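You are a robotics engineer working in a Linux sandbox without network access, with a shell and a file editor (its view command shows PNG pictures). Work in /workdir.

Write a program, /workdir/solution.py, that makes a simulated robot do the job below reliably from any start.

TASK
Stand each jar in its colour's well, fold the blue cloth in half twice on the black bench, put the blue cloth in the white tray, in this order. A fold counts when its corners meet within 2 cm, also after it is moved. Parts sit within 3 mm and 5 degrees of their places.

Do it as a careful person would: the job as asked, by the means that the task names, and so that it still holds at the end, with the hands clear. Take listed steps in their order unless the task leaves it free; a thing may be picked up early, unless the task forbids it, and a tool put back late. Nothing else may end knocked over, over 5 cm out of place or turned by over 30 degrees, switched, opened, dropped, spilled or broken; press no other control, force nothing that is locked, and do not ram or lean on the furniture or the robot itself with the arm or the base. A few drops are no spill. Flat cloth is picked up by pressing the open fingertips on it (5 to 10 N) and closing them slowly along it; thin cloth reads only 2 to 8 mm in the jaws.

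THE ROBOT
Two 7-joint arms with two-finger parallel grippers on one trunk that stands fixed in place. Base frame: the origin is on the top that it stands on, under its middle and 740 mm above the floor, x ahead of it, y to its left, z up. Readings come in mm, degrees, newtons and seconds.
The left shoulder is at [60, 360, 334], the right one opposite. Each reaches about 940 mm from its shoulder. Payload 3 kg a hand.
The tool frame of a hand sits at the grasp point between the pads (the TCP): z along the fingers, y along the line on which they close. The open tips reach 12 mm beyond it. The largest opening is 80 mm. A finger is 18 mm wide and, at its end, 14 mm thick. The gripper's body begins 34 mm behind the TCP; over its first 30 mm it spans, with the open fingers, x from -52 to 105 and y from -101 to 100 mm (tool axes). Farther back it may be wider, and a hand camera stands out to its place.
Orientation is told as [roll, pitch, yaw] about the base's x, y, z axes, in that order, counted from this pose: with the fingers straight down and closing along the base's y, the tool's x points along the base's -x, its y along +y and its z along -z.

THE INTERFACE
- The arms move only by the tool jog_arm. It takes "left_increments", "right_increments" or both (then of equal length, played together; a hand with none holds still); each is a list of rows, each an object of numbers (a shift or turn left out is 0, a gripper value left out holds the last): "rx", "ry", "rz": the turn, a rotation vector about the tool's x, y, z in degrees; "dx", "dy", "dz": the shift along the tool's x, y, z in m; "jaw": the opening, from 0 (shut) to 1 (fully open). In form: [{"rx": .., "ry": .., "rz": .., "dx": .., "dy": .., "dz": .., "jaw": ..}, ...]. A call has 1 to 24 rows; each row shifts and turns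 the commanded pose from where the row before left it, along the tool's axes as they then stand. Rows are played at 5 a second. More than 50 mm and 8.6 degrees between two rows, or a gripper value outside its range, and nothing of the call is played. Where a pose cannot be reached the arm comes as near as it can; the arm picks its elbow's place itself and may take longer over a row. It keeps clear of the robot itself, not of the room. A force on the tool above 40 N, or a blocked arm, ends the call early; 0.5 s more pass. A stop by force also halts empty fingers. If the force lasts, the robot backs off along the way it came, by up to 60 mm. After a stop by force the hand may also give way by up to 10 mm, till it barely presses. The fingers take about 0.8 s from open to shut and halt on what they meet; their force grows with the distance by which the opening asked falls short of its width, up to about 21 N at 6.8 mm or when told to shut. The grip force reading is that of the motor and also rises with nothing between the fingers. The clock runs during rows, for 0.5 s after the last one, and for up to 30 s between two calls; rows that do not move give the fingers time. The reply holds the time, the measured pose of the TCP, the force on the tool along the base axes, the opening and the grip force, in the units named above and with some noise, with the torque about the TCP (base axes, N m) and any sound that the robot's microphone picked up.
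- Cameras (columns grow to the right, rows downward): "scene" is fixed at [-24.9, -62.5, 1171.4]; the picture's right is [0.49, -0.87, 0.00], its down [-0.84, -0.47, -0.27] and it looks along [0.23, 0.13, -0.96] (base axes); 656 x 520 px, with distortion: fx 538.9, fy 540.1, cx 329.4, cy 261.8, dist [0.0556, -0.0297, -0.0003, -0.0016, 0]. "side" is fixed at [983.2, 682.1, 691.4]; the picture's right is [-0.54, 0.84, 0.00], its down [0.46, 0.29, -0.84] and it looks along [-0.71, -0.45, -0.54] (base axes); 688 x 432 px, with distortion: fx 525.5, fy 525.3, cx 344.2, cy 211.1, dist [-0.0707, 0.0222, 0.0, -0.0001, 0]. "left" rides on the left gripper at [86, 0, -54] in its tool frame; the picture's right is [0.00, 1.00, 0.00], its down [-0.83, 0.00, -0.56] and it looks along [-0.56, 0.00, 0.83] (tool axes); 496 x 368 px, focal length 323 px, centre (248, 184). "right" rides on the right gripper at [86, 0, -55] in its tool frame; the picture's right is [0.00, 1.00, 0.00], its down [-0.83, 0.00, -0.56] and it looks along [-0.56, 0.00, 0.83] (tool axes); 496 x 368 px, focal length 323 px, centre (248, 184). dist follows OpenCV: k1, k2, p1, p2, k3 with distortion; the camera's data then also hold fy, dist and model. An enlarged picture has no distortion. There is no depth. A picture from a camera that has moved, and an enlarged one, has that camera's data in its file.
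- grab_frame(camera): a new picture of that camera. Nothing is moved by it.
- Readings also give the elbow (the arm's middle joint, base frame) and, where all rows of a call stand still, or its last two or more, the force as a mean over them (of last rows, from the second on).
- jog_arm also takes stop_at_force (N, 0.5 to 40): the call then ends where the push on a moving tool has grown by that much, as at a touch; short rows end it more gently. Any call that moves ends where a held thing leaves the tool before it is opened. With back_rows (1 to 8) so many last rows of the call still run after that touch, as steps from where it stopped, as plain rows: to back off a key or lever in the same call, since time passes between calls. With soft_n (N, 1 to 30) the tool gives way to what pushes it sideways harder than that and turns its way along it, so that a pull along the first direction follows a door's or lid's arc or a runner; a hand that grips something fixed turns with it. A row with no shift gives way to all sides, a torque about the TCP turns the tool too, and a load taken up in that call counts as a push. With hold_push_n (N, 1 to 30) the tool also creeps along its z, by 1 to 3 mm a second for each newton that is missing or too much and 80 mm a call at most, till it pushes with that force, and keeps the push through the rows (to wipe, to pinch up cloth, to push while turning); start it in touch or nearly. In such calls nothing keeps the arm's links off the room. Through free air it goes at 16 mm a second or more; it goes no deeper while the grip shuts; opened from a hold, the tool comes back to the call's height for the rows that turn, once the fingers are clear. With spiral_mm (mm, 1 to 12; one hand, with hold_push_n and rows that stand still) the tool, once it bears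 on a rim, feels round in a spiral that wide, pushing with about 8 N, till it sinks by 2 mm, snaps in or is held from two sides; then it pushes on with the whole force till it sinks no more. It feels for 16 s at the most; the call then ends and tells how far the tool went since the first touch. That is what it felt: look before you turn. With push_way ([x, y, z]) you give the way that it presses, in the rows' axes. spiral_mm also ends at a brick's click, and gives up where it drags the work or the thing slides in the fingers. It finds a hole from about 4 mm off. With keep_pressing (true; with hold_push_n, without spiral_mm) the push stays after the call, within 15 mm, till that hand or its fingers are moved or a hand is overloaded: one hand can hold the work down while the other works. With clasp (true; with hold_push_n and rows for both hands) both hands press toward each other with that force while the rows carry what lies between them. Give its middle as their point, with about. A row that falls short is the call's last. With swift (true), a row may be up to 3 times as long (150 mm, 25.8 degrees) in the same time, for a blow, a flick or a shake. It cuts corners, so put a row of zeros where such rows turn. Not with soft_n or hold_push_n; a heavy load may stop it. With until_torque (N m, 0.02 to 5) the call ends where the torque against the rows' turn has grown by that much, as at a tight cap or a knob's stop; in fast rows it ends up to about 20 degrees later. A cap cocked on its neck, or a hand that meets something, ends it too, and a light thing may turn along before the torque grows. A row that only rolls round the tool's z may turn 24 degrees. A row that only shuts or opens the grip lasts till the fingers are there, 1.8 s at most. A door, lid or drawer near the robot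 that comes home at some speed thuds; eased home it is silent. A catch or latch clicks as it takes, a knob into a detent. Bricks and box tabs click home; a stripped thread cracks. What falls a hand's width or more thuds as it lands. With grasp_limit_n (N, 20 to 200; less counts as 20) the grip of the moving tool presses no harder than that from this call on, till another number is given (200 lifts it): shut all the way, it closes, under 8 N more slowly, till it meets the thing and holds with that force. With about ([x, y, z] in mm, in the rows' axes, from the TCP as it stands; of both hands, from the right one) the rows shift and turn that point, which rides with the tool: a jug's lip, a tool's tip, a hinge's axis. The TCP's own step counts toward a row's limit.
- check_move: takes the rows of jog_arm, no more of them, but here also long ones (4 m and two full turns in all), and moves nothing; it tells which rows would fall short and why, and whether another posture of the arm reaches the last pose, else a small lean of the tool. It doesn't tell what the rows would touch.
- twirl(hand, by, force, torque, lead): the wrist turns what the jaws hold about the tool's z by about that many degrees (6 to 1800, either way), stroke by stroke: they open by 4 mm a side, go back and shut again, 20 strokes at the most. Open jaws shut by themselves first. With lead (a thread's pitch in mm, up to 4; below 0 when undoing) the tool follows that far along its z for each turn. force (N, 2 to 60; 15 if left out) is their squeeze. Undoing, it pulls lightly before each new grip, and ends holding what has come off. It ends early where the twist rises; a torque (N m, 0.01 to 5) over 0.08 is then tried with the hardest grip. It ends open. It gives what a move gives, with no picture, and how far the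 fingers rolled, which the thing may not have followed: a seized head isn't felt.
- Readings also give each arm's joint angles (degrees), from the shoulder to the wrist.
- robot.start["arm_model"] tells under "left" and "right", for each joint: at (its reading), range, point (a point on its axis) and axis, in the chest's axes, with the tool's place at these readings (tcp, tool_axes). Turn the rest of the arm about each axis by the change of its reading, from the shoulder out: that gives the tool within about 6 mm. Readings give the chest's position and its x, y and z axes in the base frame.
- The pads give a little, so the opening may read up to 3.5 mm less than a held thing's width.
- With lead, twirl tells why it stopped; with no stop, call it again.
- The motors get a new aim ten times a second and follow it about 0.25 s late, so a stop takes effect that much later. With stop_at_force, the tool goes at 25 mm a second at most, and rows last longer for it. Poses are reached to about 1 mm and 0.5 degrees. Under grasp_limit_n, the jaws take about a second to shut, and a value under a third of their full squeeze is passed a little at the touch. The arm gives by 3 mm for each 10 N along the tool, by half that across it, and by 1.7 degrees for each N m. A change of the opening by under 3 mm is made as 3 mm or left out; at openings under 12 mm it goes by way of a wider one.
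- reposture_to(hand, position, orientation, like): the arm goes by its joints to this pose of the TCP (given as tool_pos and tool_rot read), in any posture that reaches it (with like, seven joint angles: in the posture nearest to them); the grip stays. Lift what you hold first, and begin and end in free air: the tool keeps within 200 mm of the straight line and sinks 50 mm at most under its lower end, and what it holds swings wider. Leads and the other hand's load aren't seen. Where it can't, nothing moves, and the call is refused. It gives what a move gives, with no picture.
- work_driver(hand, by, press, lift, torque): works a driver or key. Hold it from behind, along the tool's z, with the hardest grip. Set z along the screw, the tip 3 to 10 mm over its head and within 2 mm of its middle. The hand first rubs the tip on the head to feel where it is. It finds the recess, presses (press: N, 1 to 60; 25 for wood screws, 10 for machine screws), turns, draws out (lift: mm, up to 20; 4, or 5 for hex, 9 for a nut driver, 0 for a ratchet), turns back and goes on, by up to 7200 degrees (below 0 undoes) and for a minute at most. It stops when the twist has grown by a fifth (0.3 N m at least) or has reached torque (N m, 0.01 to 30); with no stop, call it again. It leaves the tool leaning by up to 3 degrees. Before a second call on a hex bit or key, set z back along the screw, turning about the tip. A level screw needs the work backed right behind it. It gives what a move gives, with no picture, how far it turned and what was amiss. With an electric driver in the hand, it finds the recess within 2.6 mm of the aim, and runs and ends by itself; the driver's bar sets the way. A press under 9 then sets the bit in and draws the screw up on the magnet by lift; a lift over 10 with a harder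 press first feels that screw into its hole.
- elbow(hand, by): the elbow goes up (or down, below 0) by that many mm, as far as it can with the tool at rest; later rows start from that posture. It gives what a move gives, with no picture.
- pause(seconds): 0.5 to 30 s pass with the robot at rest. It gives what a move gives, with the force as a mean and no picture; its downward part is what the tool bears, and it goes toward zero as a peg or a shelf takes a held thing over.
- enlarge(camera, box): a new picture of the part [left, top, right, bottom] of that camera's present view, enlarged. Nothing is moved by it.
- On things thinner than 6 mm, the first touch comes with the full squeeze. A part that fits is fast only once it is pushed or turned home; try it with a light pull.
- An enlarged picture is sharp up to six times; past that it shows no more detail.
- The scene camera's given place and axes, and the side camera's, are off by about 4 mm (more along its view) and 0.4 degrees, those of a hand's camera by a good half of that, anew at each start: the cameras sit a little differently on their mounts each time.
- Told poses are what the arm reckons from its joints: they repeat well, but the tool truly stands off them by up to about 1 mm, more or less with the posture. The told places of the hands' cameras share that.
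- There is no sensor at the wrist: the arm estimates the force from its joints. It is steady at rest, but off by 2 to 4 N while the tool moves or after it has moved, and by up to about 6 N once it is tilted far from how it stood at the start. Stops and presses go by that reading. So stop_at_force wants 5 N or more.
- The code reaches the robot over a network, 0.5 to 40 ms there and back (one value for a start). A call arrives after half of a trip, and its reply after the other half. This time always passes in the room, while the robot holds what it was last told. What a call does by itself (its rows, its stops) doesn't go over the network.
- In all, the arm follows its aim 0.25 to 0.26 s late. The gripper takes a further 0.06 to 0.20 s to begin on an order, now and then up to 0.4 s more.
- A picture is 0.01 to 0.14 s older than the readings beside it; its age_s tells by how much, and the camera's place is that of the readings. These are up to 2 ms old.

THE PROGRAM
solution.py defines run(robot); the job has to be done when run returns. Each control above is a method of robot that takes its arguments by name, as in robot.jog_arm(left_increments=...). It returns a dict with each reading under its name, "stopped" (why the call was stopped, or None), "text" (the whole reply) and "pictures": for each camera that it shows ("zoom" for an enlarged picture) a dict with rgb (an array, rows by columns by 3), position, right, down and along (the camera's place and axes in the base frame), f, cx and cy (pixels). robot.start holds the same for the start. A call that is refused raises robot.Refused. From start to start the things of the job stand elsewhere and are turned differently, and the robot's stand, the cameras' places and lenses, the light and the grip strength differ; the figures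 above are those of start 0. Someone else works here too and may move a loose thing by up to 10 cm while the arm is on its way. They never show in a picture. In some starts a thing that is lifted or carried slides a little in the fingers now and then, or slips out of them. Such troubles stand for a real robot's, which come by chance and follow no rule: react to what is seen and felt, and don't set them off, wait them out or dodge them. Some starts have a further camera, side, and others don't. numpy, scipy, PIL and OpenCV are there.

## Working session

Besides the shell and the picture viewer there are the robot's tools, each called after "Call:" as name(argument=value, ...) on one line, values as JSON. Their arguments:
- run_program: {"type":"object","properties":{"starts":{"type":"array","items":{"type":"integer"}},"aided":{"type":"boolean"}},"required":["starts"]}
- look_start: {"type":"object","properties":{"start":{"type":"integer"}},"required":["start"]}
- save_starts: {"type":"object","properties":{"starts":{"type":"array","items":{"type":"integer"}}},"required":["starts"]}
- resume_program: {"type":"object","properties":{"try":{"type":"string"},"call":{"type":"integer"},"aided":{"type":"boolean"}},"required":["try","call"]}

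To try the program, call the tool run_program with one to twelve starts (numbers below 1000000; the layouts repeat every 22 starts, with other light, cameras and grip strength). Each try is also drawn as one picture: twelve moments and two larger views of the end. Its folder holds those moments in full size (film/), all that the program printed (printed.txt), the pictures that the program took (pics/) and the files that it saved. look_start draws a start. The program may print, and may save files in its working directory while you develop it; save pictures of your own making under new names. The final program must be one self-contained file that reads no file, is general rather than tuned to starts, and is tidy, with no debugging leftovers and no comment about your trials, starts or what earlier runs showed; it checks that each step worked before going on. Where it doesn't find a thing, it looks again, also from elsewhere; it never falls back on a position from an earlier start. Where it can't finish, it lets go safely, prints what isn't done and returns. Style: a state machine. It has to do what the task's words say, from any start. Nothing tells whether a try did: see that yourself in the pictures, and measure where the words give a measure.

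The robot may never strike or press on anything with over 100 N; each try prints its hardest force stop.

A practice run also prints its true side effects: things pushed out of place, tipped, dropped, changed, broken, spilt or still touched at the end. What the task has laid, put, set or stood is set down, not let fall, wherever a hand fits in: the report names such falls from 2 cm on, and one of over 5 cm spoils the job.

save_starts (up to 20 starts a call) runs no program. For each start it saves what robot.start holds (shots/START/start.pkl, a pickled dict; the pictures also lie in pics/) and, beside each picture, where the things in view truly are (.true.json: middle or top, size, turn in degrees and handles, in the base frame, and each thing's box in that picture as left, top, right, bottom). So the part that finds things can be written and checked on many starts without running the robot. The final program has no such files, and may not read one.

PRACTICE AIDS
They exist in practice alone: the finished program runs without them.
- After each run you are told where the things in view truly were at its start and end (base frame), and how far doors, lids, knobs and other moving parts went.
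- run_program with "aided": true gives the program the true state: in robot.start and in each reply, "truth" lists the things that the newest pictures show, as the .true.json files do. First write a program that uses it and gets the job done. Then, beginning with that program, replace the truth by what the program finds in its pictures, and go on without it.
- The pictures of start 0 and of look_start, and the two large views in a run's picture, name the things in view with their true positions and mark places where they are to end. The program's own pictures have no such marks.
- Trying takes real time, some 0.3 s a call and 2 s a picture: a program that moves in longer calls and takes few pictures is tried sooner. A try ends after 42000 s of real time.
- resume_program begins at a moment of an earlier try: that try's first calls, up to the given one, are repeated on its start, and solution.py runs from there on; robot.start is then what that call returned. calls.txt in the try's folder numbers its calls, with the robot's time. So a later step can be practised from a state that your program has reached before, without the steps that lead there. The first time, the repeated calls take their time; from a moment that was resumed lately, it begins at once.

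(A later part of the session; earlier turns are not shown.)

```bash
cd /workdir && cat src/10_head.py src/30_arms.py src/90_run.py dev/mock.py dev/build.py dev/ed.py
```

```text
"""Stand the jars in their wells, fold the blue cloth twice and put it in the tray.

Lengths are mm, angles degrees, and places are in the robot's base frame, whose z = 0 is the
bench top. The job is two state machines, JarSteps and then ClothSteps: every state does one
step, checks it and names the state that follows.
"""
import math
from collections import namedtuple

import cv2
import numpy as np
from scipy.optimize import least_squares
from scipy.spatial.transform import Rotation, Slerp

HANDS = ("left", "right")
OTHER = {"left": "right", "right": "left"}
SIDE = {"left": 1.0, "right": -1.0}
EASY_YAW = {"left": -65.0, "right": 65.0}    # the middle of each wrist's range over the bench

FULL_OPENING = 80.0
TIP = 12.0                                   # how far the fingertips reach beyond the TCP
CAMERA_PLACE = np.array([86.0, 0.0, -54.0])  # of a hand's camera, in tool axes
CAMERA_LEAN = 34.0                           # the tool's pitch at which it looks straight down
UP = np.array([0.0, 0.0, 1.0])

HUES = {"green": 123.0, "yellow": 49.0, "red": 2.0, "purple": 271.0, "blue": 214.0}
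JAR_COLOURS = ("green", "yellow", "red", "purple")
JAR_HEIGHT, LID_HEIGHT, LID_RADIUS, FOOT_RADIUS = 44.0, 10.0, 17.0, 14.7
HOLDER_TOP, WELL_FLOOR, RING_RADIUS = 24.0, 6.0, 24.0
JAR_GRIP_Z, LYING_GRIP_Z, TRAVEL_Z = 38.0, 18.5, 130.0
CLOTH_SIDE, CLOTH_THICKNESS = 312.0, 1.9
TRAY_SIDE, TRAY_RIM, TRAY_FLOOR = 240.0, 30.0, 4.0
WORK_MIDDLE = np.array([350.0, 150.0])


class Trouble(Exception):
    """A step did not go as meant; the state machine lets go and starts that part afresh."""


# ---------------------------------------------------------------- geometry

Pose = namedtuple("Pose", "p R")


def attitude(yaw=0.0, pitch=0.0, roll=0.0):
    """The tool's axes as columns; all zero is fingers down, closing along the base's y."""
    turn = Rotation.from_euler("xyz", [roll, pitch, yaw], degrees=True)
    return turn.as_matrix() @ np.diag([-1.0, 1.0, -1.0])


def closing_along(closing, yaw):
    """Fingers down and closing along that heading, the way round that is nearer to that yaw."""
    return attitude(yaw + (closing - yaw) % 180 - 90)


def at(xy, z, R):
    return Pose(np.array([xy[0], xy[1], z], float), R)


def turned(R, yaw=0.0, lean=0.0):
    """The tool's axes turned about the vertical, then leant so that the fingers point to -x."""
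    return Rotation.from_euler("zy", [yaw, lean], degrees=True).as_matrix() @ R


def shifted(pose, by):
    return Pose(pose.p + by, pose.R)


def norm(v):
    return float(np.linalg.norm(v))


def unit(v):
    return np.asarray(v, float) / max(norm(v), 1e-9)


def heading(v):
    return math.degrees(math.atan2(v[1], v[0]))


def towards(angle):
    return np.array([math.cos(math.radians(angle)), math.sin(math.radians(angle))])


def wrapped(angle):
    return (angle + 180.0) % 360.0 - 180.0


def angle_between(R, S):
    return math.degrees(Rotation.from_matrix(R.T @ S).magnitude())


def area(outline):
    return cv2.contourArea(np.float32(outline))


def gap_to_line(points, start, end):
    """How far each point is from the stretch between start and end."""
    share = np.clip((points - start) @ (end - start) / max(norm(end - start) ** 2, 1e-9), 0, 1)
    return np.linalg.norm(points - start - share[:, None] * (end - start), axis=1)


def line_through(points):
    """A point on the line that fits these points, and its direction from the first to the last."""
    middle = points.mean(0)
    direction = np.linalg.svd(points - middle, full_matrices=False)[2][0]
    return middle, direction if direction @ (points[-1] - points[0]) >= 0 else -direction


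def left_of(direction):
    return np.array([-direction[1], direction[0]])


def looking_at(point, distance, yaw, pitch=CAMERA_LEAN):
    """The tool pose whose camera has the point in the middle of its picture."""
    R = attitude(yaw, pitch)
    lean = math.radians(CAMERA_LEAN)
    along = R @ np.array([-math.sin(lean), 0.0, math.cos(lean)])
    return Pose(np.asarray(point, float) - distance * along - R @ CAMERA_PLACE, R)


def circle(centre, radius, axis=UP, count=48):
    first = unit(np.cross(axis, [0.36, 0.48, 0.8]))
    angles = np.linspace(0, 2 * np.pi, count, endpoint=False)[:, None]
    return centre + radius * (np.cos(angles) * first + np.sin(angles) * np.cross(axis, first))


# ---------------------------------------------------------------- moving

def increment(start, end):
    shift = start.R.T @ (end.p - start.p) / 1000.0
    turn = Rotation.from_matrix(start.R.T @ end.R).as_rotvec(degrees=True)
    return dict(zip(("dx", "dy", "dz", "rx", "ry", "rz"), map(float, (*shift, *turn))))


def yaw_of(hand, R):
    """The tool's yaw, counted within the range that this hand's wrist turns through."""
    return wrapped(heading(R[:, 1]) - 90 - EASY_YAW[hand]) + EASY_YAW[hand]


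def between(hand, start, end, count):
    """Evenly spaced poses up to `end`, turning the way that keeps the wrist in its range."""
    shares = np.arange(1, count + 1) / count
    first, last = yaw_of(hand, start.R), yaw_of(hand, end.R)
    leans = Slerp([0, 1], Rotation.from_matrix([turned(start.R, -first), turned(end.R, -last)]))
    return [Pose(start.p + share * (end.p - start.p), turned(lean, first + share * (last - first)))
            for share, lean in zip(shares, leans(shares).as_matrix())]


def rows_needed(hand, start, end, step):
    poses = [start] + between(hand, start, end, 8)
    turn = 8 * max(angle_between(a.R, b.R) for a, b in zip(poses, poses[1:]))
    return max(1, math.ceil(max(norm(end.p - start.p) / step, turn / 8.4) - 1e-6))


def wrist_room(hand, pose):
    """How far the wrist is outside the zone about the arm's foot in which the arm would fold
    up and swing its elbow back towards the wall."""
    fingers = pose.R[:, 2]
    flange = pose.p - 207 * fingers - [60, 360 * SIDE[hand], 0]
    out = unit(flange * [1, 1, 0])
    wrist = flange - 88 * unit(out - (out @ fingers) * fingers)
    return wrist @ out - np.interp(wrist[2], (230, 334, 450, 560), (198, 226, 240, 272))


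def eased(hand, pose):
    """The pose, with the fingers leant towards the arm's foot as far as the wrist needs."""
    axis = np.cross(UP, unit((pose.p - [60, 360 * SIDE[hand], 0]) * [1, 1, 0]))
    for lean in np.arange(0.0, 61.0, 1.5):
        leant = Pose(pose.p, Rotation.from_rotvec(lean * axis, degrees=True).as_matrix() @ pose.R)
        if wrist_room(hand, leant) >= 0:
            break
    return leant


class Arms:
    """Both arms and their cameras, driven by poses in the base frame."""

    def __init__(self, robot):
        self.robot = robot
        self.readings = dict(robot.start)
        self.aim = {hand: self.pose(hand) for hand in HANDS}
        self.fix = {}

    def pose(self, hand):
        roll, pitch, yaw = self.readings[hand + "_tool_rot"]
        return Pose(np.array(self.readings[hand + "_tool_pos"], float), attitude(yaw, pitch, roll))

    def opening(self, hand):
        return self.readings[hand + "_opening"]

    def squeeze(self, hand):
        return self.readings[hand + "_gripper_force"]

    def push(self, hand):
        return self.readings[hand + "_wrist_force"][2]

    def note(self, reply):
        """Keeps a reply's readings; an aim that was not reached gives way to the true pose,
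        unless the hand is just held back by what it presses on."""
        self.readings.update(reply)
        for hand in HANDS:
            pose, aim = self.pose(hand), self.aim[hand]
            give = 0.0 if reply["stopped"] else 0.4 * max(self.push(hand) - 1.5, 0.0)
            if norm(pose.p - aim.p) > 1.5 + give or angle_between(pose.R, aim.R) > 0.8 + give / 3:
                self.aim[hand] = pose
        DEV.reply(self, reply)  # DEV
        return reply["stopped"]

    def look(self, camera):
        reply = self.robot.grab_frame(camera=camera)
        DEV.picture(self, camera, reply)  # DEV
        return View(reply["pictures"][camera], self.fix.get(camera, np.zeros(6)))

    def can_reach(self, ways):
        """Whether each hand in {hand: [poses]} can follow its way from where it is."""
        if any(wrist_room(hand, pose) < -5 for hand, way in ways.items() for pose in way):
            return False
        rows = {}
        for hand, way in ways.items():
            track = [self.aim[hand]]
            for pose in way:
                track += between(hand, track[-1], pose, 2)
            rows[hand + "_increments"] = [increment(a, b) for a, b in zip(track, track[1:])]
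        reply = self.robot.check_move(**rows)
        DEV.log("   check", reply["text"][:150]) if "short" in reply["text"] else None  # DEV
        return not any("fall short" in key for key in reply)

    def play(self, ways, step=48.0, opening=None, ease=False, **options):
        """Takes the hands together through their poses, at most `step` mm a row; with `ease`
        they lean where their wrists need it. Returns why the robot stopped early, or None."""
        tracks = {hand: [self.aim[hand]] for hand in ways}
        for leg in zip(*ways.values()):
            ends = dict(zip(ways, leg))
            count = max(rows_needed(hand, tracks[hand][-1], end, step) for hand, end in ends.items())
            for hand, end in ends.items():
                tracks[hand] += between(hand, tracks[hand][-1], end, count)
        if ease:
            leant = {hand: [eased(hand, pose) for pose in track[1:]] for hand, track in tracks.items()}
            return self.play(leant, step + 0.5, opening, **options)
        rows = {hand: [increment(a, b) for a, b in zip(track, track[1:])]
                for hand, track in tracks.items()}
        if opening is not None:
            for hand in rows:
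                wanted = opening[hand] if isinstance(opening, dict) else opening
                rows[hand][0]["jaw"] = wanted / FULL_OPENING
        total = len(next(iter(rows.values())))
        for first in range(0, total, 24):
            last = min(first + 24, total)
            for hand in rows:
                self.aim[hand] = tracks[hand][last]
            call = {hand + "_increments": rows[hand][first:last] for hand in rows}
            stopped = self.note(self.robot.jog_arm(**call, **options))
            if stopped:
                return stopped
            if any(norm(self.pose(hand).p - tracks[hand][last].p) > 8 for hand in rows):
                DEV.log("SHORT", len(rows[hand][first:last]), [l for l in DEV.text.splitlines() if not l.startswith(("left_", "right_", "chest"))])  # DEV
                return "fell short"
        return None

    def move(self, ways, **options):
        stopped = self.play(ways, **options)
        if stopped:
            raise Trouble("a move ended early: %s" % stopped)

    def go(self, hand, *poses, **options):
        self.move({hand: list(poses)}, **options)

    def feel(self, hand, pose, force, step=5.0):
        """Moves gently towards the pose; tells whether something was met on the way."""
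        return bool(self.play({hand: [pose]}, step=step, stop_at_force=force))

    def rise(self, z, *hands):
        """Takes these hands straight up, as far as they are below that height."""
        low = [hand for hand in hands if self.aim[hand].p[2] < z - 1]
        if low:
            self.move({hand: [at(self.aim[hand].p, z, self.aim[hand].R)] for hand in low})

    def grip(self, opening, *hands):
        rows = {hand + "_increments": [{"jaw": opening / FULL_OPENING}] for hand in hands}
        self.note(self.robot.jog_arm(**rows))

    def tighten(self, hand):
        """A stop by force or a change of posture can leave the fingers slack on something thin.
        Shutting them under a force limit, and then lifting it, restores their full squeeze."""
        rows = {hand + "_increments": [{"jaw": 0, "dx": 0.001}, {"dx": -0.001}]}
        for limit in (20, 200):
            self.note(self.robot.jog_arm(**rows, grasp_limit_n=limit))
        DEV.log("tightened", hand, self.opening(hand), self.squeeze(hand))  # DEV

    def close_slowly(self, hand):
        """Shuts the fingers 4 mm a row; a slight rocking keeps each row from waiting on them."""
        openings = [*np.arange(self.opening(hand) - 4, 12, -4), 0, 0, 0, 0]
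        rows = [{"dx": 0.0002 * (-1) ** k, "jaw": float(o) / FULL_OPENING} for k, o in enumerate(openings)]
        return self.note(self.robot.jog_arm(**{hand + "_increments": rows}))

    def shake(self, hand):
        """Flicks the hand up and down along its fingers."""
        rows = [{"dz": dz} for dz in (-0.09, 0.0, 0.09, 0.0) * 2]
        self.note(self.robot.jog_arm(**{hand + "_increments": rows}, swift=True))

    def raise_elbows(self):
        """An elbow that has drifted down and outward keeps its hand from coming near the trunk."""
        for hand in HANDS:
            if self.readings[hand + "_elbow"][2] < 600 or abs(self.readings[hand + "_joint angles"][2]) > 35:
                self.note(self.robot.elbow(hand=hand, by=200))

    def untwist(self, hand):
        """Brings an arm whose upper part has wound itself up back to its plain posture. The
        hand ends where it is, and must be in free air."""
        if abs(self.readings[hand + "_joint angles"][2]) > 40:
            now = self.aim[hand]
            swing = -SIDE[hand] * heading(now.p - [60, 360 * SIDE[hand], 0])
            like = [swing, 0, 0, 135, 0, 45, swing + SIDE[hand] * yaw_of(hand, now.R)]
            try:
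                self.note(self.robot.reposture_to(hand=hand, position=self.readings[hand + "_tool_pos"],
                                                  orientation=self.readings[hand + "_tool_rot"], like=like))
                DEV.log("untwisted", hand, self.readings[hand + "_joint angles"], like)  # DEV
            except self.robot.Refused as refusal:
                DEV.log("WARN untwist refused", refusal)  # DEV
                self.raise_elbows()

    def wait(self, seconds):
        self.note(self.robot.pause(seconds=seconds))


# ---------------------------------------------------------------- the state machine

def work(robot, part, state, steps):
    """Runs one part's states until one names no successor; tells whether that was reached
    within so many steps and a fair number of setbacks."""
    setbacks = (Trouble, robot.Refused, ValueError, IndexError)  # the last two: a senseless picture
    patience = 20
    while steps and patience:
        steps -= 1
        DEV.log("STATE", state.__name__)  # DEV
        if state.__name__ in ("pick_up", "draw_out", "take_neighbour", "take_tail") and part.arms.readings["clock"] > DEV.limit: return False  # DEV
        try:
            state = state()
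        except setbacks as setback:
            print("Setback in %s: %s" % (state.__name__, setback))
            DEV.log("TROUBLE", repr(setback))  # DEV
            state = part.recover
            patience -= 1
        if state is None:
            return True
    try:
        part.give_up()
    except setbacks as setback:
        print("The hands could not be taken clear: %s" % setback)
    return False


def run(robot):
    arms = Arms(robot)
    jars = JarSteps(arms)
    if not work(robot, jars, jars.survey, 180):
        print("Not done: the jars are not all in their wells, and the cloth is not folded.")
        return
    cloth = ClothSteps(arms)
    if not work(robot, cloth, cloth.look_for_tray, 200):
        print("Not done: the cloth is not folded twice and in the tray.")
# dry run of states against a robot that follows every row; pictures are stand-ins
import sys,os,pickle; sys.path.insert(0,'/workdir'); sys.path.insert(0,'/workdir/dev'); os.makedirs('/tmp/mk',exist_ok=True); os.chdir('/tmp/mk')
import numpy as np, solution as S
from scipy.spatial.transform import Rotation as Ro
class Robot:
    class Refused(Exception): pass
    def __init__(s):
        s.start=pickle.load(open('/workdir/shots/0/start.pkl','rb')); s.r={k:v for k,v in s.start.items() if k.startswith(('left_','right_','clock'))}; s.r.update(text='',stopped=None)
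    def jog_arm(s,**k):
        for h in S.HANDS:
            ro,pi,ya=s.r[h+'_tool_rot']; R=S.attitude(ya,pi,ro); p=np.array(s.r[h+'_tool_pos'],float)
            for w in k.get(h+'_increments',[]):
                d=np.array([w.get(a,0) for a in ('dx','dy','dz')])*1000; t=[w.get(a,0) for a in ('rx','ry','rz')]
                assert np.linalg.norm(d)<=50 and np.linalg.norm(t)<=8.6,(d,t)
                p=p+R@d; R=R@Ro.from_rotvec(t,degrees=True).as_matrix()
                if 'jaw' in w: s.r[h+'_opening']=max(4.5,80*w['jaw']); s.r[h+'_gripper_force']=30.*(w['jaw']==0)
            s.r[h+'_tool_pos']=p.tolist(); s.r[h+'_tool_rot']=Ro.from_matrix(R@np.diag([-1,1,-1.])).as_euler('xyz',degrees=True).tolist()
        s.r['clock']+=0.5+0.2*len(k.get('left_increments') or k['right_increments']); return dict(s.r)
    def grab_frame(s,camera): return dict(s.r,pictures=s.start['pictures'])
    def pause(s,**k): return dict(s.r)
    elbow=pause
    def check_move(s,**k): return dict(text='')
def rect(x0,x1,y0,y1):
    c=np.array([[x1,y0],[x1,y1],[x0,y1],[x0,y0],[x1,y0]],float); return S.Shape(np.vstack([np.linspace(a,b,150,endpoint=False) for a,b in zip(c,c[1:])]))
if __name__=='__main__':
    A=S.Arms(Robot()); C=S.ClothSteps(A); C.edge=529.5
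    S.find_lower_corner=lambda v,near,o,z: near+2
    shapes=[rect(340,496,-126,186),rect(205,517,27,183),rect(340,496,27,183),rect(340,496,27,183),rect(340,496,27,183)]
    def vc(d): C.shape=shapes.pop(0)
    C.view_cloth=vc; C.shape=rect(210,520,-140,172); st=C.take_front_edge
    S.shape_in=lambda v: rect(300,480,-50,100); S.find_tray=lambda v,a: S.Tray(np.array([300.,520]),20.)
    while st and st.__name__!='check_tray':
        S.DEV.log('STATE',st.__name__); st=st()
import sys,glob,re
final='final' in sys.argv
extra=[a for a in sys.argv[1:] if a.endswith('.py')]
txt=''.join(open(f).read() for f in sorted(glob.glob('/workdir/src/*.py')))
if final:
    txt=''.join(l for l in txt.splitlines(True) if not l.rstrip().endswith('# DEV'))
else:
    txt=txt.replace('HANDS = (','import sys; sys.path.insert(0,"/workdir/dev")\nfrom devlog import DEV\nHANDS = (',1)
    for e in extra: txt+='\n\n'+open(e).read()
open('/workdir/solution.py','w').write(txt.rstrip()+'\n')
compile(txt,'solution.py','exec')
def edit(p,*pairs):
    p='/workdir/src/'+p; s=open(p).read()
    for old,new in pairs:
        if isinstance(old,tuple):
            a=s.index(old[0]); b=s.index(old[1],a) if old[1] else len(s); s=s[:a]+new+s[b:]
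        else:
            assert old in s,old
            s=s.replace(old,new,1)
    open(p,'w').write(s)
```

```bash
cd /workdir && cat src/40_jars.py
```

```text
# ---------------------------------------------------------------- the jars

PARKED = {hand: at((490, 600 * SIDE[hand]), 400, attitude()) for hand in HANDS}
SURVEYS = [{"left": at((x, left), z, attitude(0, CAMERA_LEAN)),
            "right": at((x, right), z, attitude(0, CAMERA_LEAN))}
           for x, left, right, z in ((440, 420, -110, 360), (510, 200, -260, 300),
                                     (380, 540, 60, 400), (400, 260, -200, 440))]
CALIBRATION_VIEWS = {  # yaw, pitch and distance
    "left": ((-10, 34, 450), (-30, 10, 180), (-130, 15, 180), (-140, 15, 380), (-80, 30, 260), (-100, 0, 220)),
    "right": ((10, 34, 450), (10, 25, 190), (-60, 25, 200), (-60, 34, 380), (50, 20, 260), (0, 10, 240))}
WELL_VIEWS = ((-30, 10, 180), (-60, 34, 220), (-130, 15, 180), (-100, 34, 200), (-80, 0, 200))

NUDGES = [radius * towards(angle) for radius, step in ((0.0, 180), (1.8, 60), (3.6, 45))
          for angle in range(160, 520, step)]   # where a jar's foot feels for its well


class JarSteps:
    """The states that stand the jars in their wells. The left hand does it; the right one
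    only brings a jar nearer that the left cannot reach."""

    def __init__(self, arms):
        self.arms = arms
        self.wells, self.jars = {}, {}
        self.put, self.seated = set(), set()                 # brought over their wells; seen in them
        self.heap = self.lid = None
        self.colour = self.hand = None
        self.sink = 0.0                                      # of the jar in the fingers
        self.surveys = 0
        self.tries = dict.fromkeys(JAR_COLOURS, 0)
        self.yaws = {colour: [] for colour in JAR_COLOURS}   # from which a jar was not seen

    def note_wells(self, view):
        for colour in set(JAR_COLOURS) - self.seated:
            ring = find_ring(view, colour)
            if ring is not None:
                self.wells[colour] = ring

    def note_jars(self, view):
        """Notes of each jar in view whether it is in its well, or else where it stands."""
        for colour in JAR_COLOURS:
            well = find_seated_jar(view, colour)
            if well is not None and colour in self.put:
                self.wells[colour] = well
                self.seated.add(colour)
                self.jars.pop(colour, None)
            elif (lid := find_lid(view, colour)) is not None:
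                self.seated.discard(colour)
                self.jars[colour] = lid
            elif colour not in self.seated and (lying := find_lying_jar(view, colour)):
                self.jars.setdefault(colour, lying[0])

    def obstacles(self):
        """Rows of x, y and radius for all that stands about, but for the jar in work."""
        discs = [(*xy, LID_RADIUS) for colour, xy in self.jars.items() if colour != self.colour]
        discs += [(*xy, 48.0) for xy in self.wells.values()]
        if self.heap is not None:
            discs += [(*xy, 0.0) for xy in self.heap[::4]]
        return np.array(discs)

    def room(self, start, end):
        discs = self.obstacles()
        return (gap_to_line(discs[:, :2], start, end) - discs[:, 2]).min()

    def survey(self):
        """Looks over the bench with both hands' cameras, from another place each time."""
        arms = self.arms
        poses = SURVEYS[self.surveys % len(SURVEYS)]
        self.surveys += 1
        arms.rise(TRAVEL_Z + 50, *HANDS)
        arms.move({hand: [poses[hand]] for hand in HANDS}, opening=60)
        for hand in HANDS:
            arms.untwist(hand)
        views = [arms.look(hand) for hand in ("right", "left")]
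        for view in views:
            self.note_wells(view)
        for view in views:
            self.note_jars(view)
        self.heap = max((o for o in map(find_cloth, views) if o is not None), key=area, default=None)
        DEV.log("survey", list(self.wells), list(self.jars), self.seated)  # DEV
        if len(self.wells) < len(JAR_COLOURS):
            return self.survey
        return self.calibrate

    def views_of(self, hand, xy, sides):
        """Views of that place on the holder, from each of these sides that the hand can reach."""
        arms = self.arms
        self.park(OTHER[hand])
        for yaw, pitch, distance in sides:
            pose = eased(hand, looking_at([*xy, HOLDER_TOP], distance, yaw, pitch))
            if arms.can_reach({hand: [pose]}) and not arms.play({hand: [pose]}):
                yield arms.look(hand)

    def calibrate(self):
        """Views the wells from several sides to learn how each hand's camera truly sits."""
        arms, middle = self.arms, np.mean(list(self.wells.values()), 0)
        for hand in [hand for hand in ("right", "left") if hand not in arms.fix]:
            pictures = []
            for view in self.views_of(hand, middle, CALIBRATION_VIEWS[hand]):
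                pictures.append(view.picture)
                if len(pictures) > 3 and (fix := calibrated(pictures)) is not None:
                    arms.fix[hand] = fix
                    DEV.log("fix", hand, fix, len(pictures))  # DEV
                    for picture in pictures:
                        self.note_wells(View(picture, fix))
                    break
        return self.choose_jar if "left" in arms.fix else self.survey

    def park(self, hand):
        if norm(self.arms.aim[hand].p - PARKED[hand].p) > 20:
            self.arms.rise(TRAVEL_Z + 50, hand)
            self.arms.go(hand, PARKED[hand])
            self.arms.untwist(hand)

    def choose_jar(self):
        """Of the jars that were tried least, takes next the one with the most room about it."""
        if len(self.seated) == len(JAR_COLOURS):
            return self.check_jars
        for colour in sorted(self.put - self.seated):
            if colour not in self.jars or norm(self.jars[colour] - self.wells[colour]) < 70:
                self.colour = colour
                return self.look_at_well
        if not self.jars:
            return self.survey

        def merit(colour):
            self.colour = colour
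            return -self.tries[colour], self.room(self.jars[colour], self.jars[colour])

        self.colour = max(self.jars, key=merit)
        self.tries[self.colour] += 1
        return self.approach_jar

    def grasp_attitudes(self, hand, xy):
        """Ways to turn the hand over a jar: those with room for the fingers come first, unless
        the jar was not seen from there. A lean is the last resort; it keeps the wrist off the
        other arm's shoulder."""
        def merit(yaw):
            reach = 37 * towards(yaw + 90)
            room = min(self.room(xy + reach, xy + reach), self.room(xy - reach, xy - reach))
            return min(room, 30) - 0.05 * abs(yaw + 100 * SIDE[hand]) - 12 * self.yaws[self.colour].count(yaw)

        yaws = sorted((SIDE[hand] * yaw for yaw in range(-180, 1, 15)), key=merit, reverse=True)
        return [attitude(yaw, pitch) for pitch in (0, -14) for yaw in yaws]

    def come_over(self, xy, z, attitudes):
        """Brings over that place the first hand that can go down to z there in one of
        attitudes(hand); tells whether there is one."""
        arms = self.arms
        for hand in HANDS:
            now = arms.aim[hand]
            for R in attitudes(hand):
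                self.park(OTHER[hand])
                way = [at(now.p, max(now.p[2], TRAVEL_Z), now.R), at(xy, TRAVEL_Z, R), at(xy, 85, R)]
                if arms.can_reach({hand: way + [at(xy, z, R)]}):
                    self.hand = hand
                    arms.go(hand, *way, opening=60)
                    return True
        return False

    def approach_jar(self):
        xy = self.jars[self.colour]
        if not self.come_over(xy, JAR_GRIP_Z, lambda hand: self.grasp_attitudes(hand, xy)):
            del self.jars[self.colour]
            raise Trouble("no hand reaches the %s jar" % self.colour)
        return self.grasp_jar

    def grasp_jar(self):
        """Looks before the fingers go down and again before they shut."""
        arms, hand, colour = self.arms, self.hand, self.colour
        R, expected = arms.aim[hand].R, self.jars.pop(colour)
        xy = find_lid(arms.look(hand), colour, expected)
        if xy is None:
            self.yaws[colour].append(round(yaw_of(hand, R)))
            self.stand_back(expected)
            return self.grasp_lying_jar
        self.jars[colour] = xy
        if norm(xy - expected) > 15:
            return self.approach_jar
        arms.go(hand, at(xy, 62, R))
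        arms.feel(hand, at(xy, JAR_GRIP_Z, R), 8)
        between_fingers = find_lid(arms.look(hand), colour, xy)
        DEV.log("grasp", colour, xy, between_fingers)  # DEV
        if arms.pose(hand).p[2] > JAR_GRIP_Z + 4 or (between_fingers is not None and norm(between_fingers - xy) > 6):
            arms.go(hand, at(xy, 85, R))
            return self.grasp_jar
        self.close_on_jar()
        del self.jars[colour]
        return self.carry_jar if hand == "left" and R[2, 2] < -0.99 else self.bring_jar_nearer

    def stand_back(self, xy):
        """Takes the hand up for a wider view of that place, as steep as the arm can give."""
        arms, hand = self.arms, self.hand
        yaws = (yaw_of(hand, arms.aim[hand].R), -60 * SIDE[hand], 0)
        poses = (eased(hand, looking_at([*xy, LID_RADIUS], 260, yaw, pitch)) for pitch in (25, 10, 0) for yaw in yaws)
        arms.go(hand, next((pose for pose in poses if arms.can_reach({hand: [pose]})), arms.aim[hand]))

    def grasp_lying_jar(self):
        """Takes a jar that lies on its side by the lid. Where there is room the hand leans over
        the lid's top, so that it can turn the jar upright."""
        arms, colour = self.arms, self.colour
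        view = arms.look(self.hand)
        lying = find_lying_jar(view, colour)
        if lying is None or find_lid(view, colour) is not None:
            self.note_jars(view)
            return self.survey
        lid, axis = lying
        xy = lid - 4 * towards(axis)

        def easy(hand, *yaws):
            return [yaw for yaw in yaws if abs(wrapped(yaw + 80 * SIDE[hand])) <= 91]

        leaning = (self.room(lid + 50 * towards(axis), lid + 110 * towards(axis)) > 25 and self.come_over(
            xy, LYING_GRIP_Z, lambda hand: [attitude(yaw, -24) for yaw in easy(hand, axis + 180) if hand == "left"]))
        if not (leaning or self.come_over(xy, LYING_GRIP_Z, lambda hand: map(attitude, easy(hand, axis, axis + 180)))):
            raise Trouble("no hand reaches the %s jar" % colour)
        hand, R = self.hand, arms.aim[self.hand].R
        seen = find_lying_lid(arms.look(hand), colour, axis)
        DEV.log("lying", lid, axis, seen, leaning, hand)  # DEV
        if seen is None or norm(seen - lid) > 12:
            return self.survey
        xy = seen - 3 * towards(axis)
        arms.go(hand, at(xy, 52, R), opening=54)
        arms.feel(hand, at(xy, LYING_GRIP_Z, R), 8)
        self.close_on_jar()
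        spot = max((np.array([450.0, y]) for y in range(-70, 251, 20)),
                   key=lambda spot: min(self.room(spot - [110, 0], spot), 60) - 0.02 * norm(spot - xy))
        if leaning:
            self.set_jar_down(spot, attitude(0, 62), JAR_GRIP_Z - 3)
        else:
            self.set_jar_down(spot, turned(R, 175 - axis), LYING_GRIP_Z)
        return self.approach_jar

    def look_at_well(self):
        """Looks from all round for a jar that has been over its well but is not seen in it."""
        colour, well = self.colour, self.wells[self.colour]
        self.arms.rise(TRAVEL_Z, "left")
        self.lid = find_lid_on_holder(list(self.views_of("left", well, WELL_VIEWS)), colour, well)
        if self.lid is None:
            self.put.discard(colour)
            return self.choose_jar
        self.jars.pop(colour, None)
        if norm(self.lid - [*well, WELL_FLOOR + JAR_HEIGHT - 2]) > 7:
            return self.lift_leaning_jar
        self.seated.add(colour)
        return self.choose_jar

    def lift_leaning_jar(self):
        """Takes a jar that leans on the holder across its lean, lifts it and turns it upright."""
        arms, colour, lid = self.arms, self.colour, self.lid
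        lean = np.append(lid[:2] - self.wells[colour], 0.0)
        across = heading(lean) + 90 if norm(lean) > 5 else 0.0
        if not self.come_over(lid, lid[2], lambda hand: [closing_along(across, -90 * SIDE[hand])]):
            raise Trouble("no hand reaches the %s jar" % colour)
        hand, R = self.hand, arms.aim[self.hand].R
        arms.go(hand, at(lid, lid[2] + 30, R), opening=46)
        arms.feel(hand, Pose(lid, R), 8)
        self.close_on_jar()
        upright = Rotation.from_rotvec(min(2 * norm(lean), 28) * np.cross(unit(lean), UP), degrees=True)
        arms.go(hand, at(lid, 100, R), at(lid, 100, upright.as_matrix() @ R), step=20.0)
        return self.bring_jar_nearer

    def close_on_jar(self):
        self.arms.grip(0, self.hand)
        self.sink = 0.0
        if not self.holds_jar():
            raise Trouble("the %s jar is not in the fingers" % self.colour)

    def holds_jar(self):
        return abs(self.arms.opening(self.hand) - 2 * LID_RADIUS) < 4.5 and self.arms.squeeze(self.hand) > 1

    def carrying_way(self, goal, R, z=JAR_GRIP_Z):
        """The way to a place with the jar in hand: round what stands about and just off the
        bench, or over it where there is no such way."""
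        now = self.arms.aim[self.hand]
        start = now.p[:2]

        def clear(via):
            return min(self.room(start + min(norm(via - start), 20) * unit(via - start), via),
                       self.room(via, goal)) > 42

        vias = [np.array([x, y], float) for x in range(290, 491, 25) for y in range(-350, 201, 25)]
        vias = [(start + goal) / 2] + sorted(vias, key=lambda via: norm(via - start) + norm(goal - via))
        via = next(filter(clear, vias), None)
        if via is None or now.p[2] > z + 25:
            return [at(start, z + 55, now.R), at(goal, z + 55, R)]
        halfway = between(self.hand, now, at(goal, z, R), 2)[0]
        return [at(start, z + 10, now.R), at(via, z + 10, halfway.R), at(goal, z + 10, R)]

    def set_jar_down(self, spot, R, z):
        """Sets the jar in hand down there by feel, and backs off along the fingers."""
        arms, hand = self.arms, self.hand
        arms.go(hand, *self.carrying_way(spot, R, max(z, JAR_GRIP_Z)), at(spot, z + 10, R), step=35.0)
        arms.feel(hand, at(spot, z - 0.5, R), 6, step=2.0)
        arms.grip(60, hand)
        arms.go(hand, shifted(arms.aim[hand], -45 * R[:, 2]))
        arms.rise(TRAVEL_Z, hand)
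        self.jars[self.colour] = spot
        self.put.discard(self.colour)

    def bring_jar_nearer(self):
        """Stands the jar in hand on the nearest free spot that the left hand can come to."""
        now = self.arms.aim[self.hand]
        spots = [np.array([x, y], float) for x in range(290, 451, 20) for y in range(-150, 151, 20)]
        spot = max(spots, key=lambda xy: min(self.room(xy, xy + 60 * now.R[:2, 0]), 70) - 0.02 * norm(xy - now.p[:2]))
        self.set_jar_down(spot, now.R, JAR_GRIP_Z + self.sink)
        return self.approach_jar

    def carry_jar(self):
        arms, well = self.arms, self.wells[self.colour]
        before = well + [95, 0]
        over = HOLDER_TOP + JAR_GRIP_Z + 20
        for yaw in (-120, -105, -135, -90, -70):
            R = attitude(yaw)
            way = self.carrying_way(before, R)
            height = max(over, way[-1].p[2])
            way += [at(before, height, R), at(well, height, R), at(well, over, R)]
            if arms.can_reach({"left": way + [at(well, WELL_FLOOR + JAR_GRIP_Z, R)]}):
                arms.go("left", *way[:-2], step=35.0)
                self.put.add(self.colour)
                arms.go("left", *way[-2:], step=35.0)
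                return self.seat_jar
        raise Trouble("the %s well is out of reach" % self.colour)

    def seat_jar(self):
        """Sets the jar's foot over the ring by sight and lowers it by feel. A touch on the rim
        means another spot is tried; once the foot is past the rim, it goes on down. A jar that
        has slid or tilted in the fingers is stood on the bench to be grasped afresh."""
        arms, colour = self.arms, self.colour
        R, drop = arms.aim["left"].R, JAR_GRIP_Z
        for nudge in NUDGES:
            if not self.holds_jar():
                raise Trouble("the %s jar has slipped out" % colour)
            view, expected = arms.look("left"), self.wells[colour]
            self.note_wells(view)
            offset = foot_offset(view, arms.pose("left"), drop)
            self.sink = sink_in_fingers(view, colour, arms.pose("left"))
            DEV.log("seat", colour, expected, self.wells[colour], offset, self.sink)  # DEV
            if norm(self.wells[colour] - expected) > 10:
                arms.rise(JAR_GRIP_Z + 62, "left")
                return self.carry_jar
            if self.tries[colour] < 5 and (self.sink > 4.5 or offset is None or norm(offset) > 4.5):
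                self.tries[colour] += 1
                return self.bring_jar_nearer
            xy = self.wells[colour] + nudge - (0 if offset is None else offset)
            arms.go("left", at(xy, HOLDER_TOP + drop + 5, R))
            for depth, force in ((HOLDER_TOP - 6, 6), (WELL_FLOOR, 7), (WELL_FLOOR, 9)):
                arms.feel("left", at(xy, depth + drop, R), force, step=2.2)
                z = arms.pose("left").p[2]
                if not WELL_FLOOR + 3 < z - drop < HOLDER_TOP - 1.5:
                    break
            if z < WELL_FLOOR + drop + 7 and self.holds_jar():
                return self.release_jar
            drop = max(JAR_GRIP_Z, z - HOLDER_TOP)
            arms.rise(HOLDER_TOP + drop + 13, "left")
        raise Trouble("the %s jar does not go in" % colour)

    def release_jar(self):
        arms = self.arms
        arms.grip(46, "left")
        arms.rise(TRAVEL_Z, "left")
        view = arms.look("left")
        self.note_wells(view)
        self.note_jars(view)
        DEV.log("released", self.colour, self.seated, self.jars, {k: (t["centre"], t["tilt"]) for k, t in DEV.truth.items() if "jar" in k})  # DEV
        return self.choose_jar

    def check_jars(self):
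        """Looks down on the holder once more, to see all four jars in their wells."""
        arms = self.arms
        middle = np.append(np.mean(list(self.wells.values()), 0), HOLDER_TOP)
        arms.go("left", looking_at(middle, 260, -50, 25))
        self.seated.clear()
        view = arms.look("left")
        self.note_wells(view)
        self.note_jars(view)
        DEV.log("check", self.wells, self.seated, self.jars)  # DEV
        return None if len(self.seated) == len(JAR_COLOURS) else self.survey

    def give_up(self):
        self.recover()
        for hand in HANDS:
            self.park(hand)

    def recover(self):
        """Puts down a jar that is still held, and looks afresh."""
        if self.hand and self.holds_jar():
            self.bring_jar_nearer()
        elif self.hand:
            self.arms.grip(50, self.hand)
        return self.survey
```

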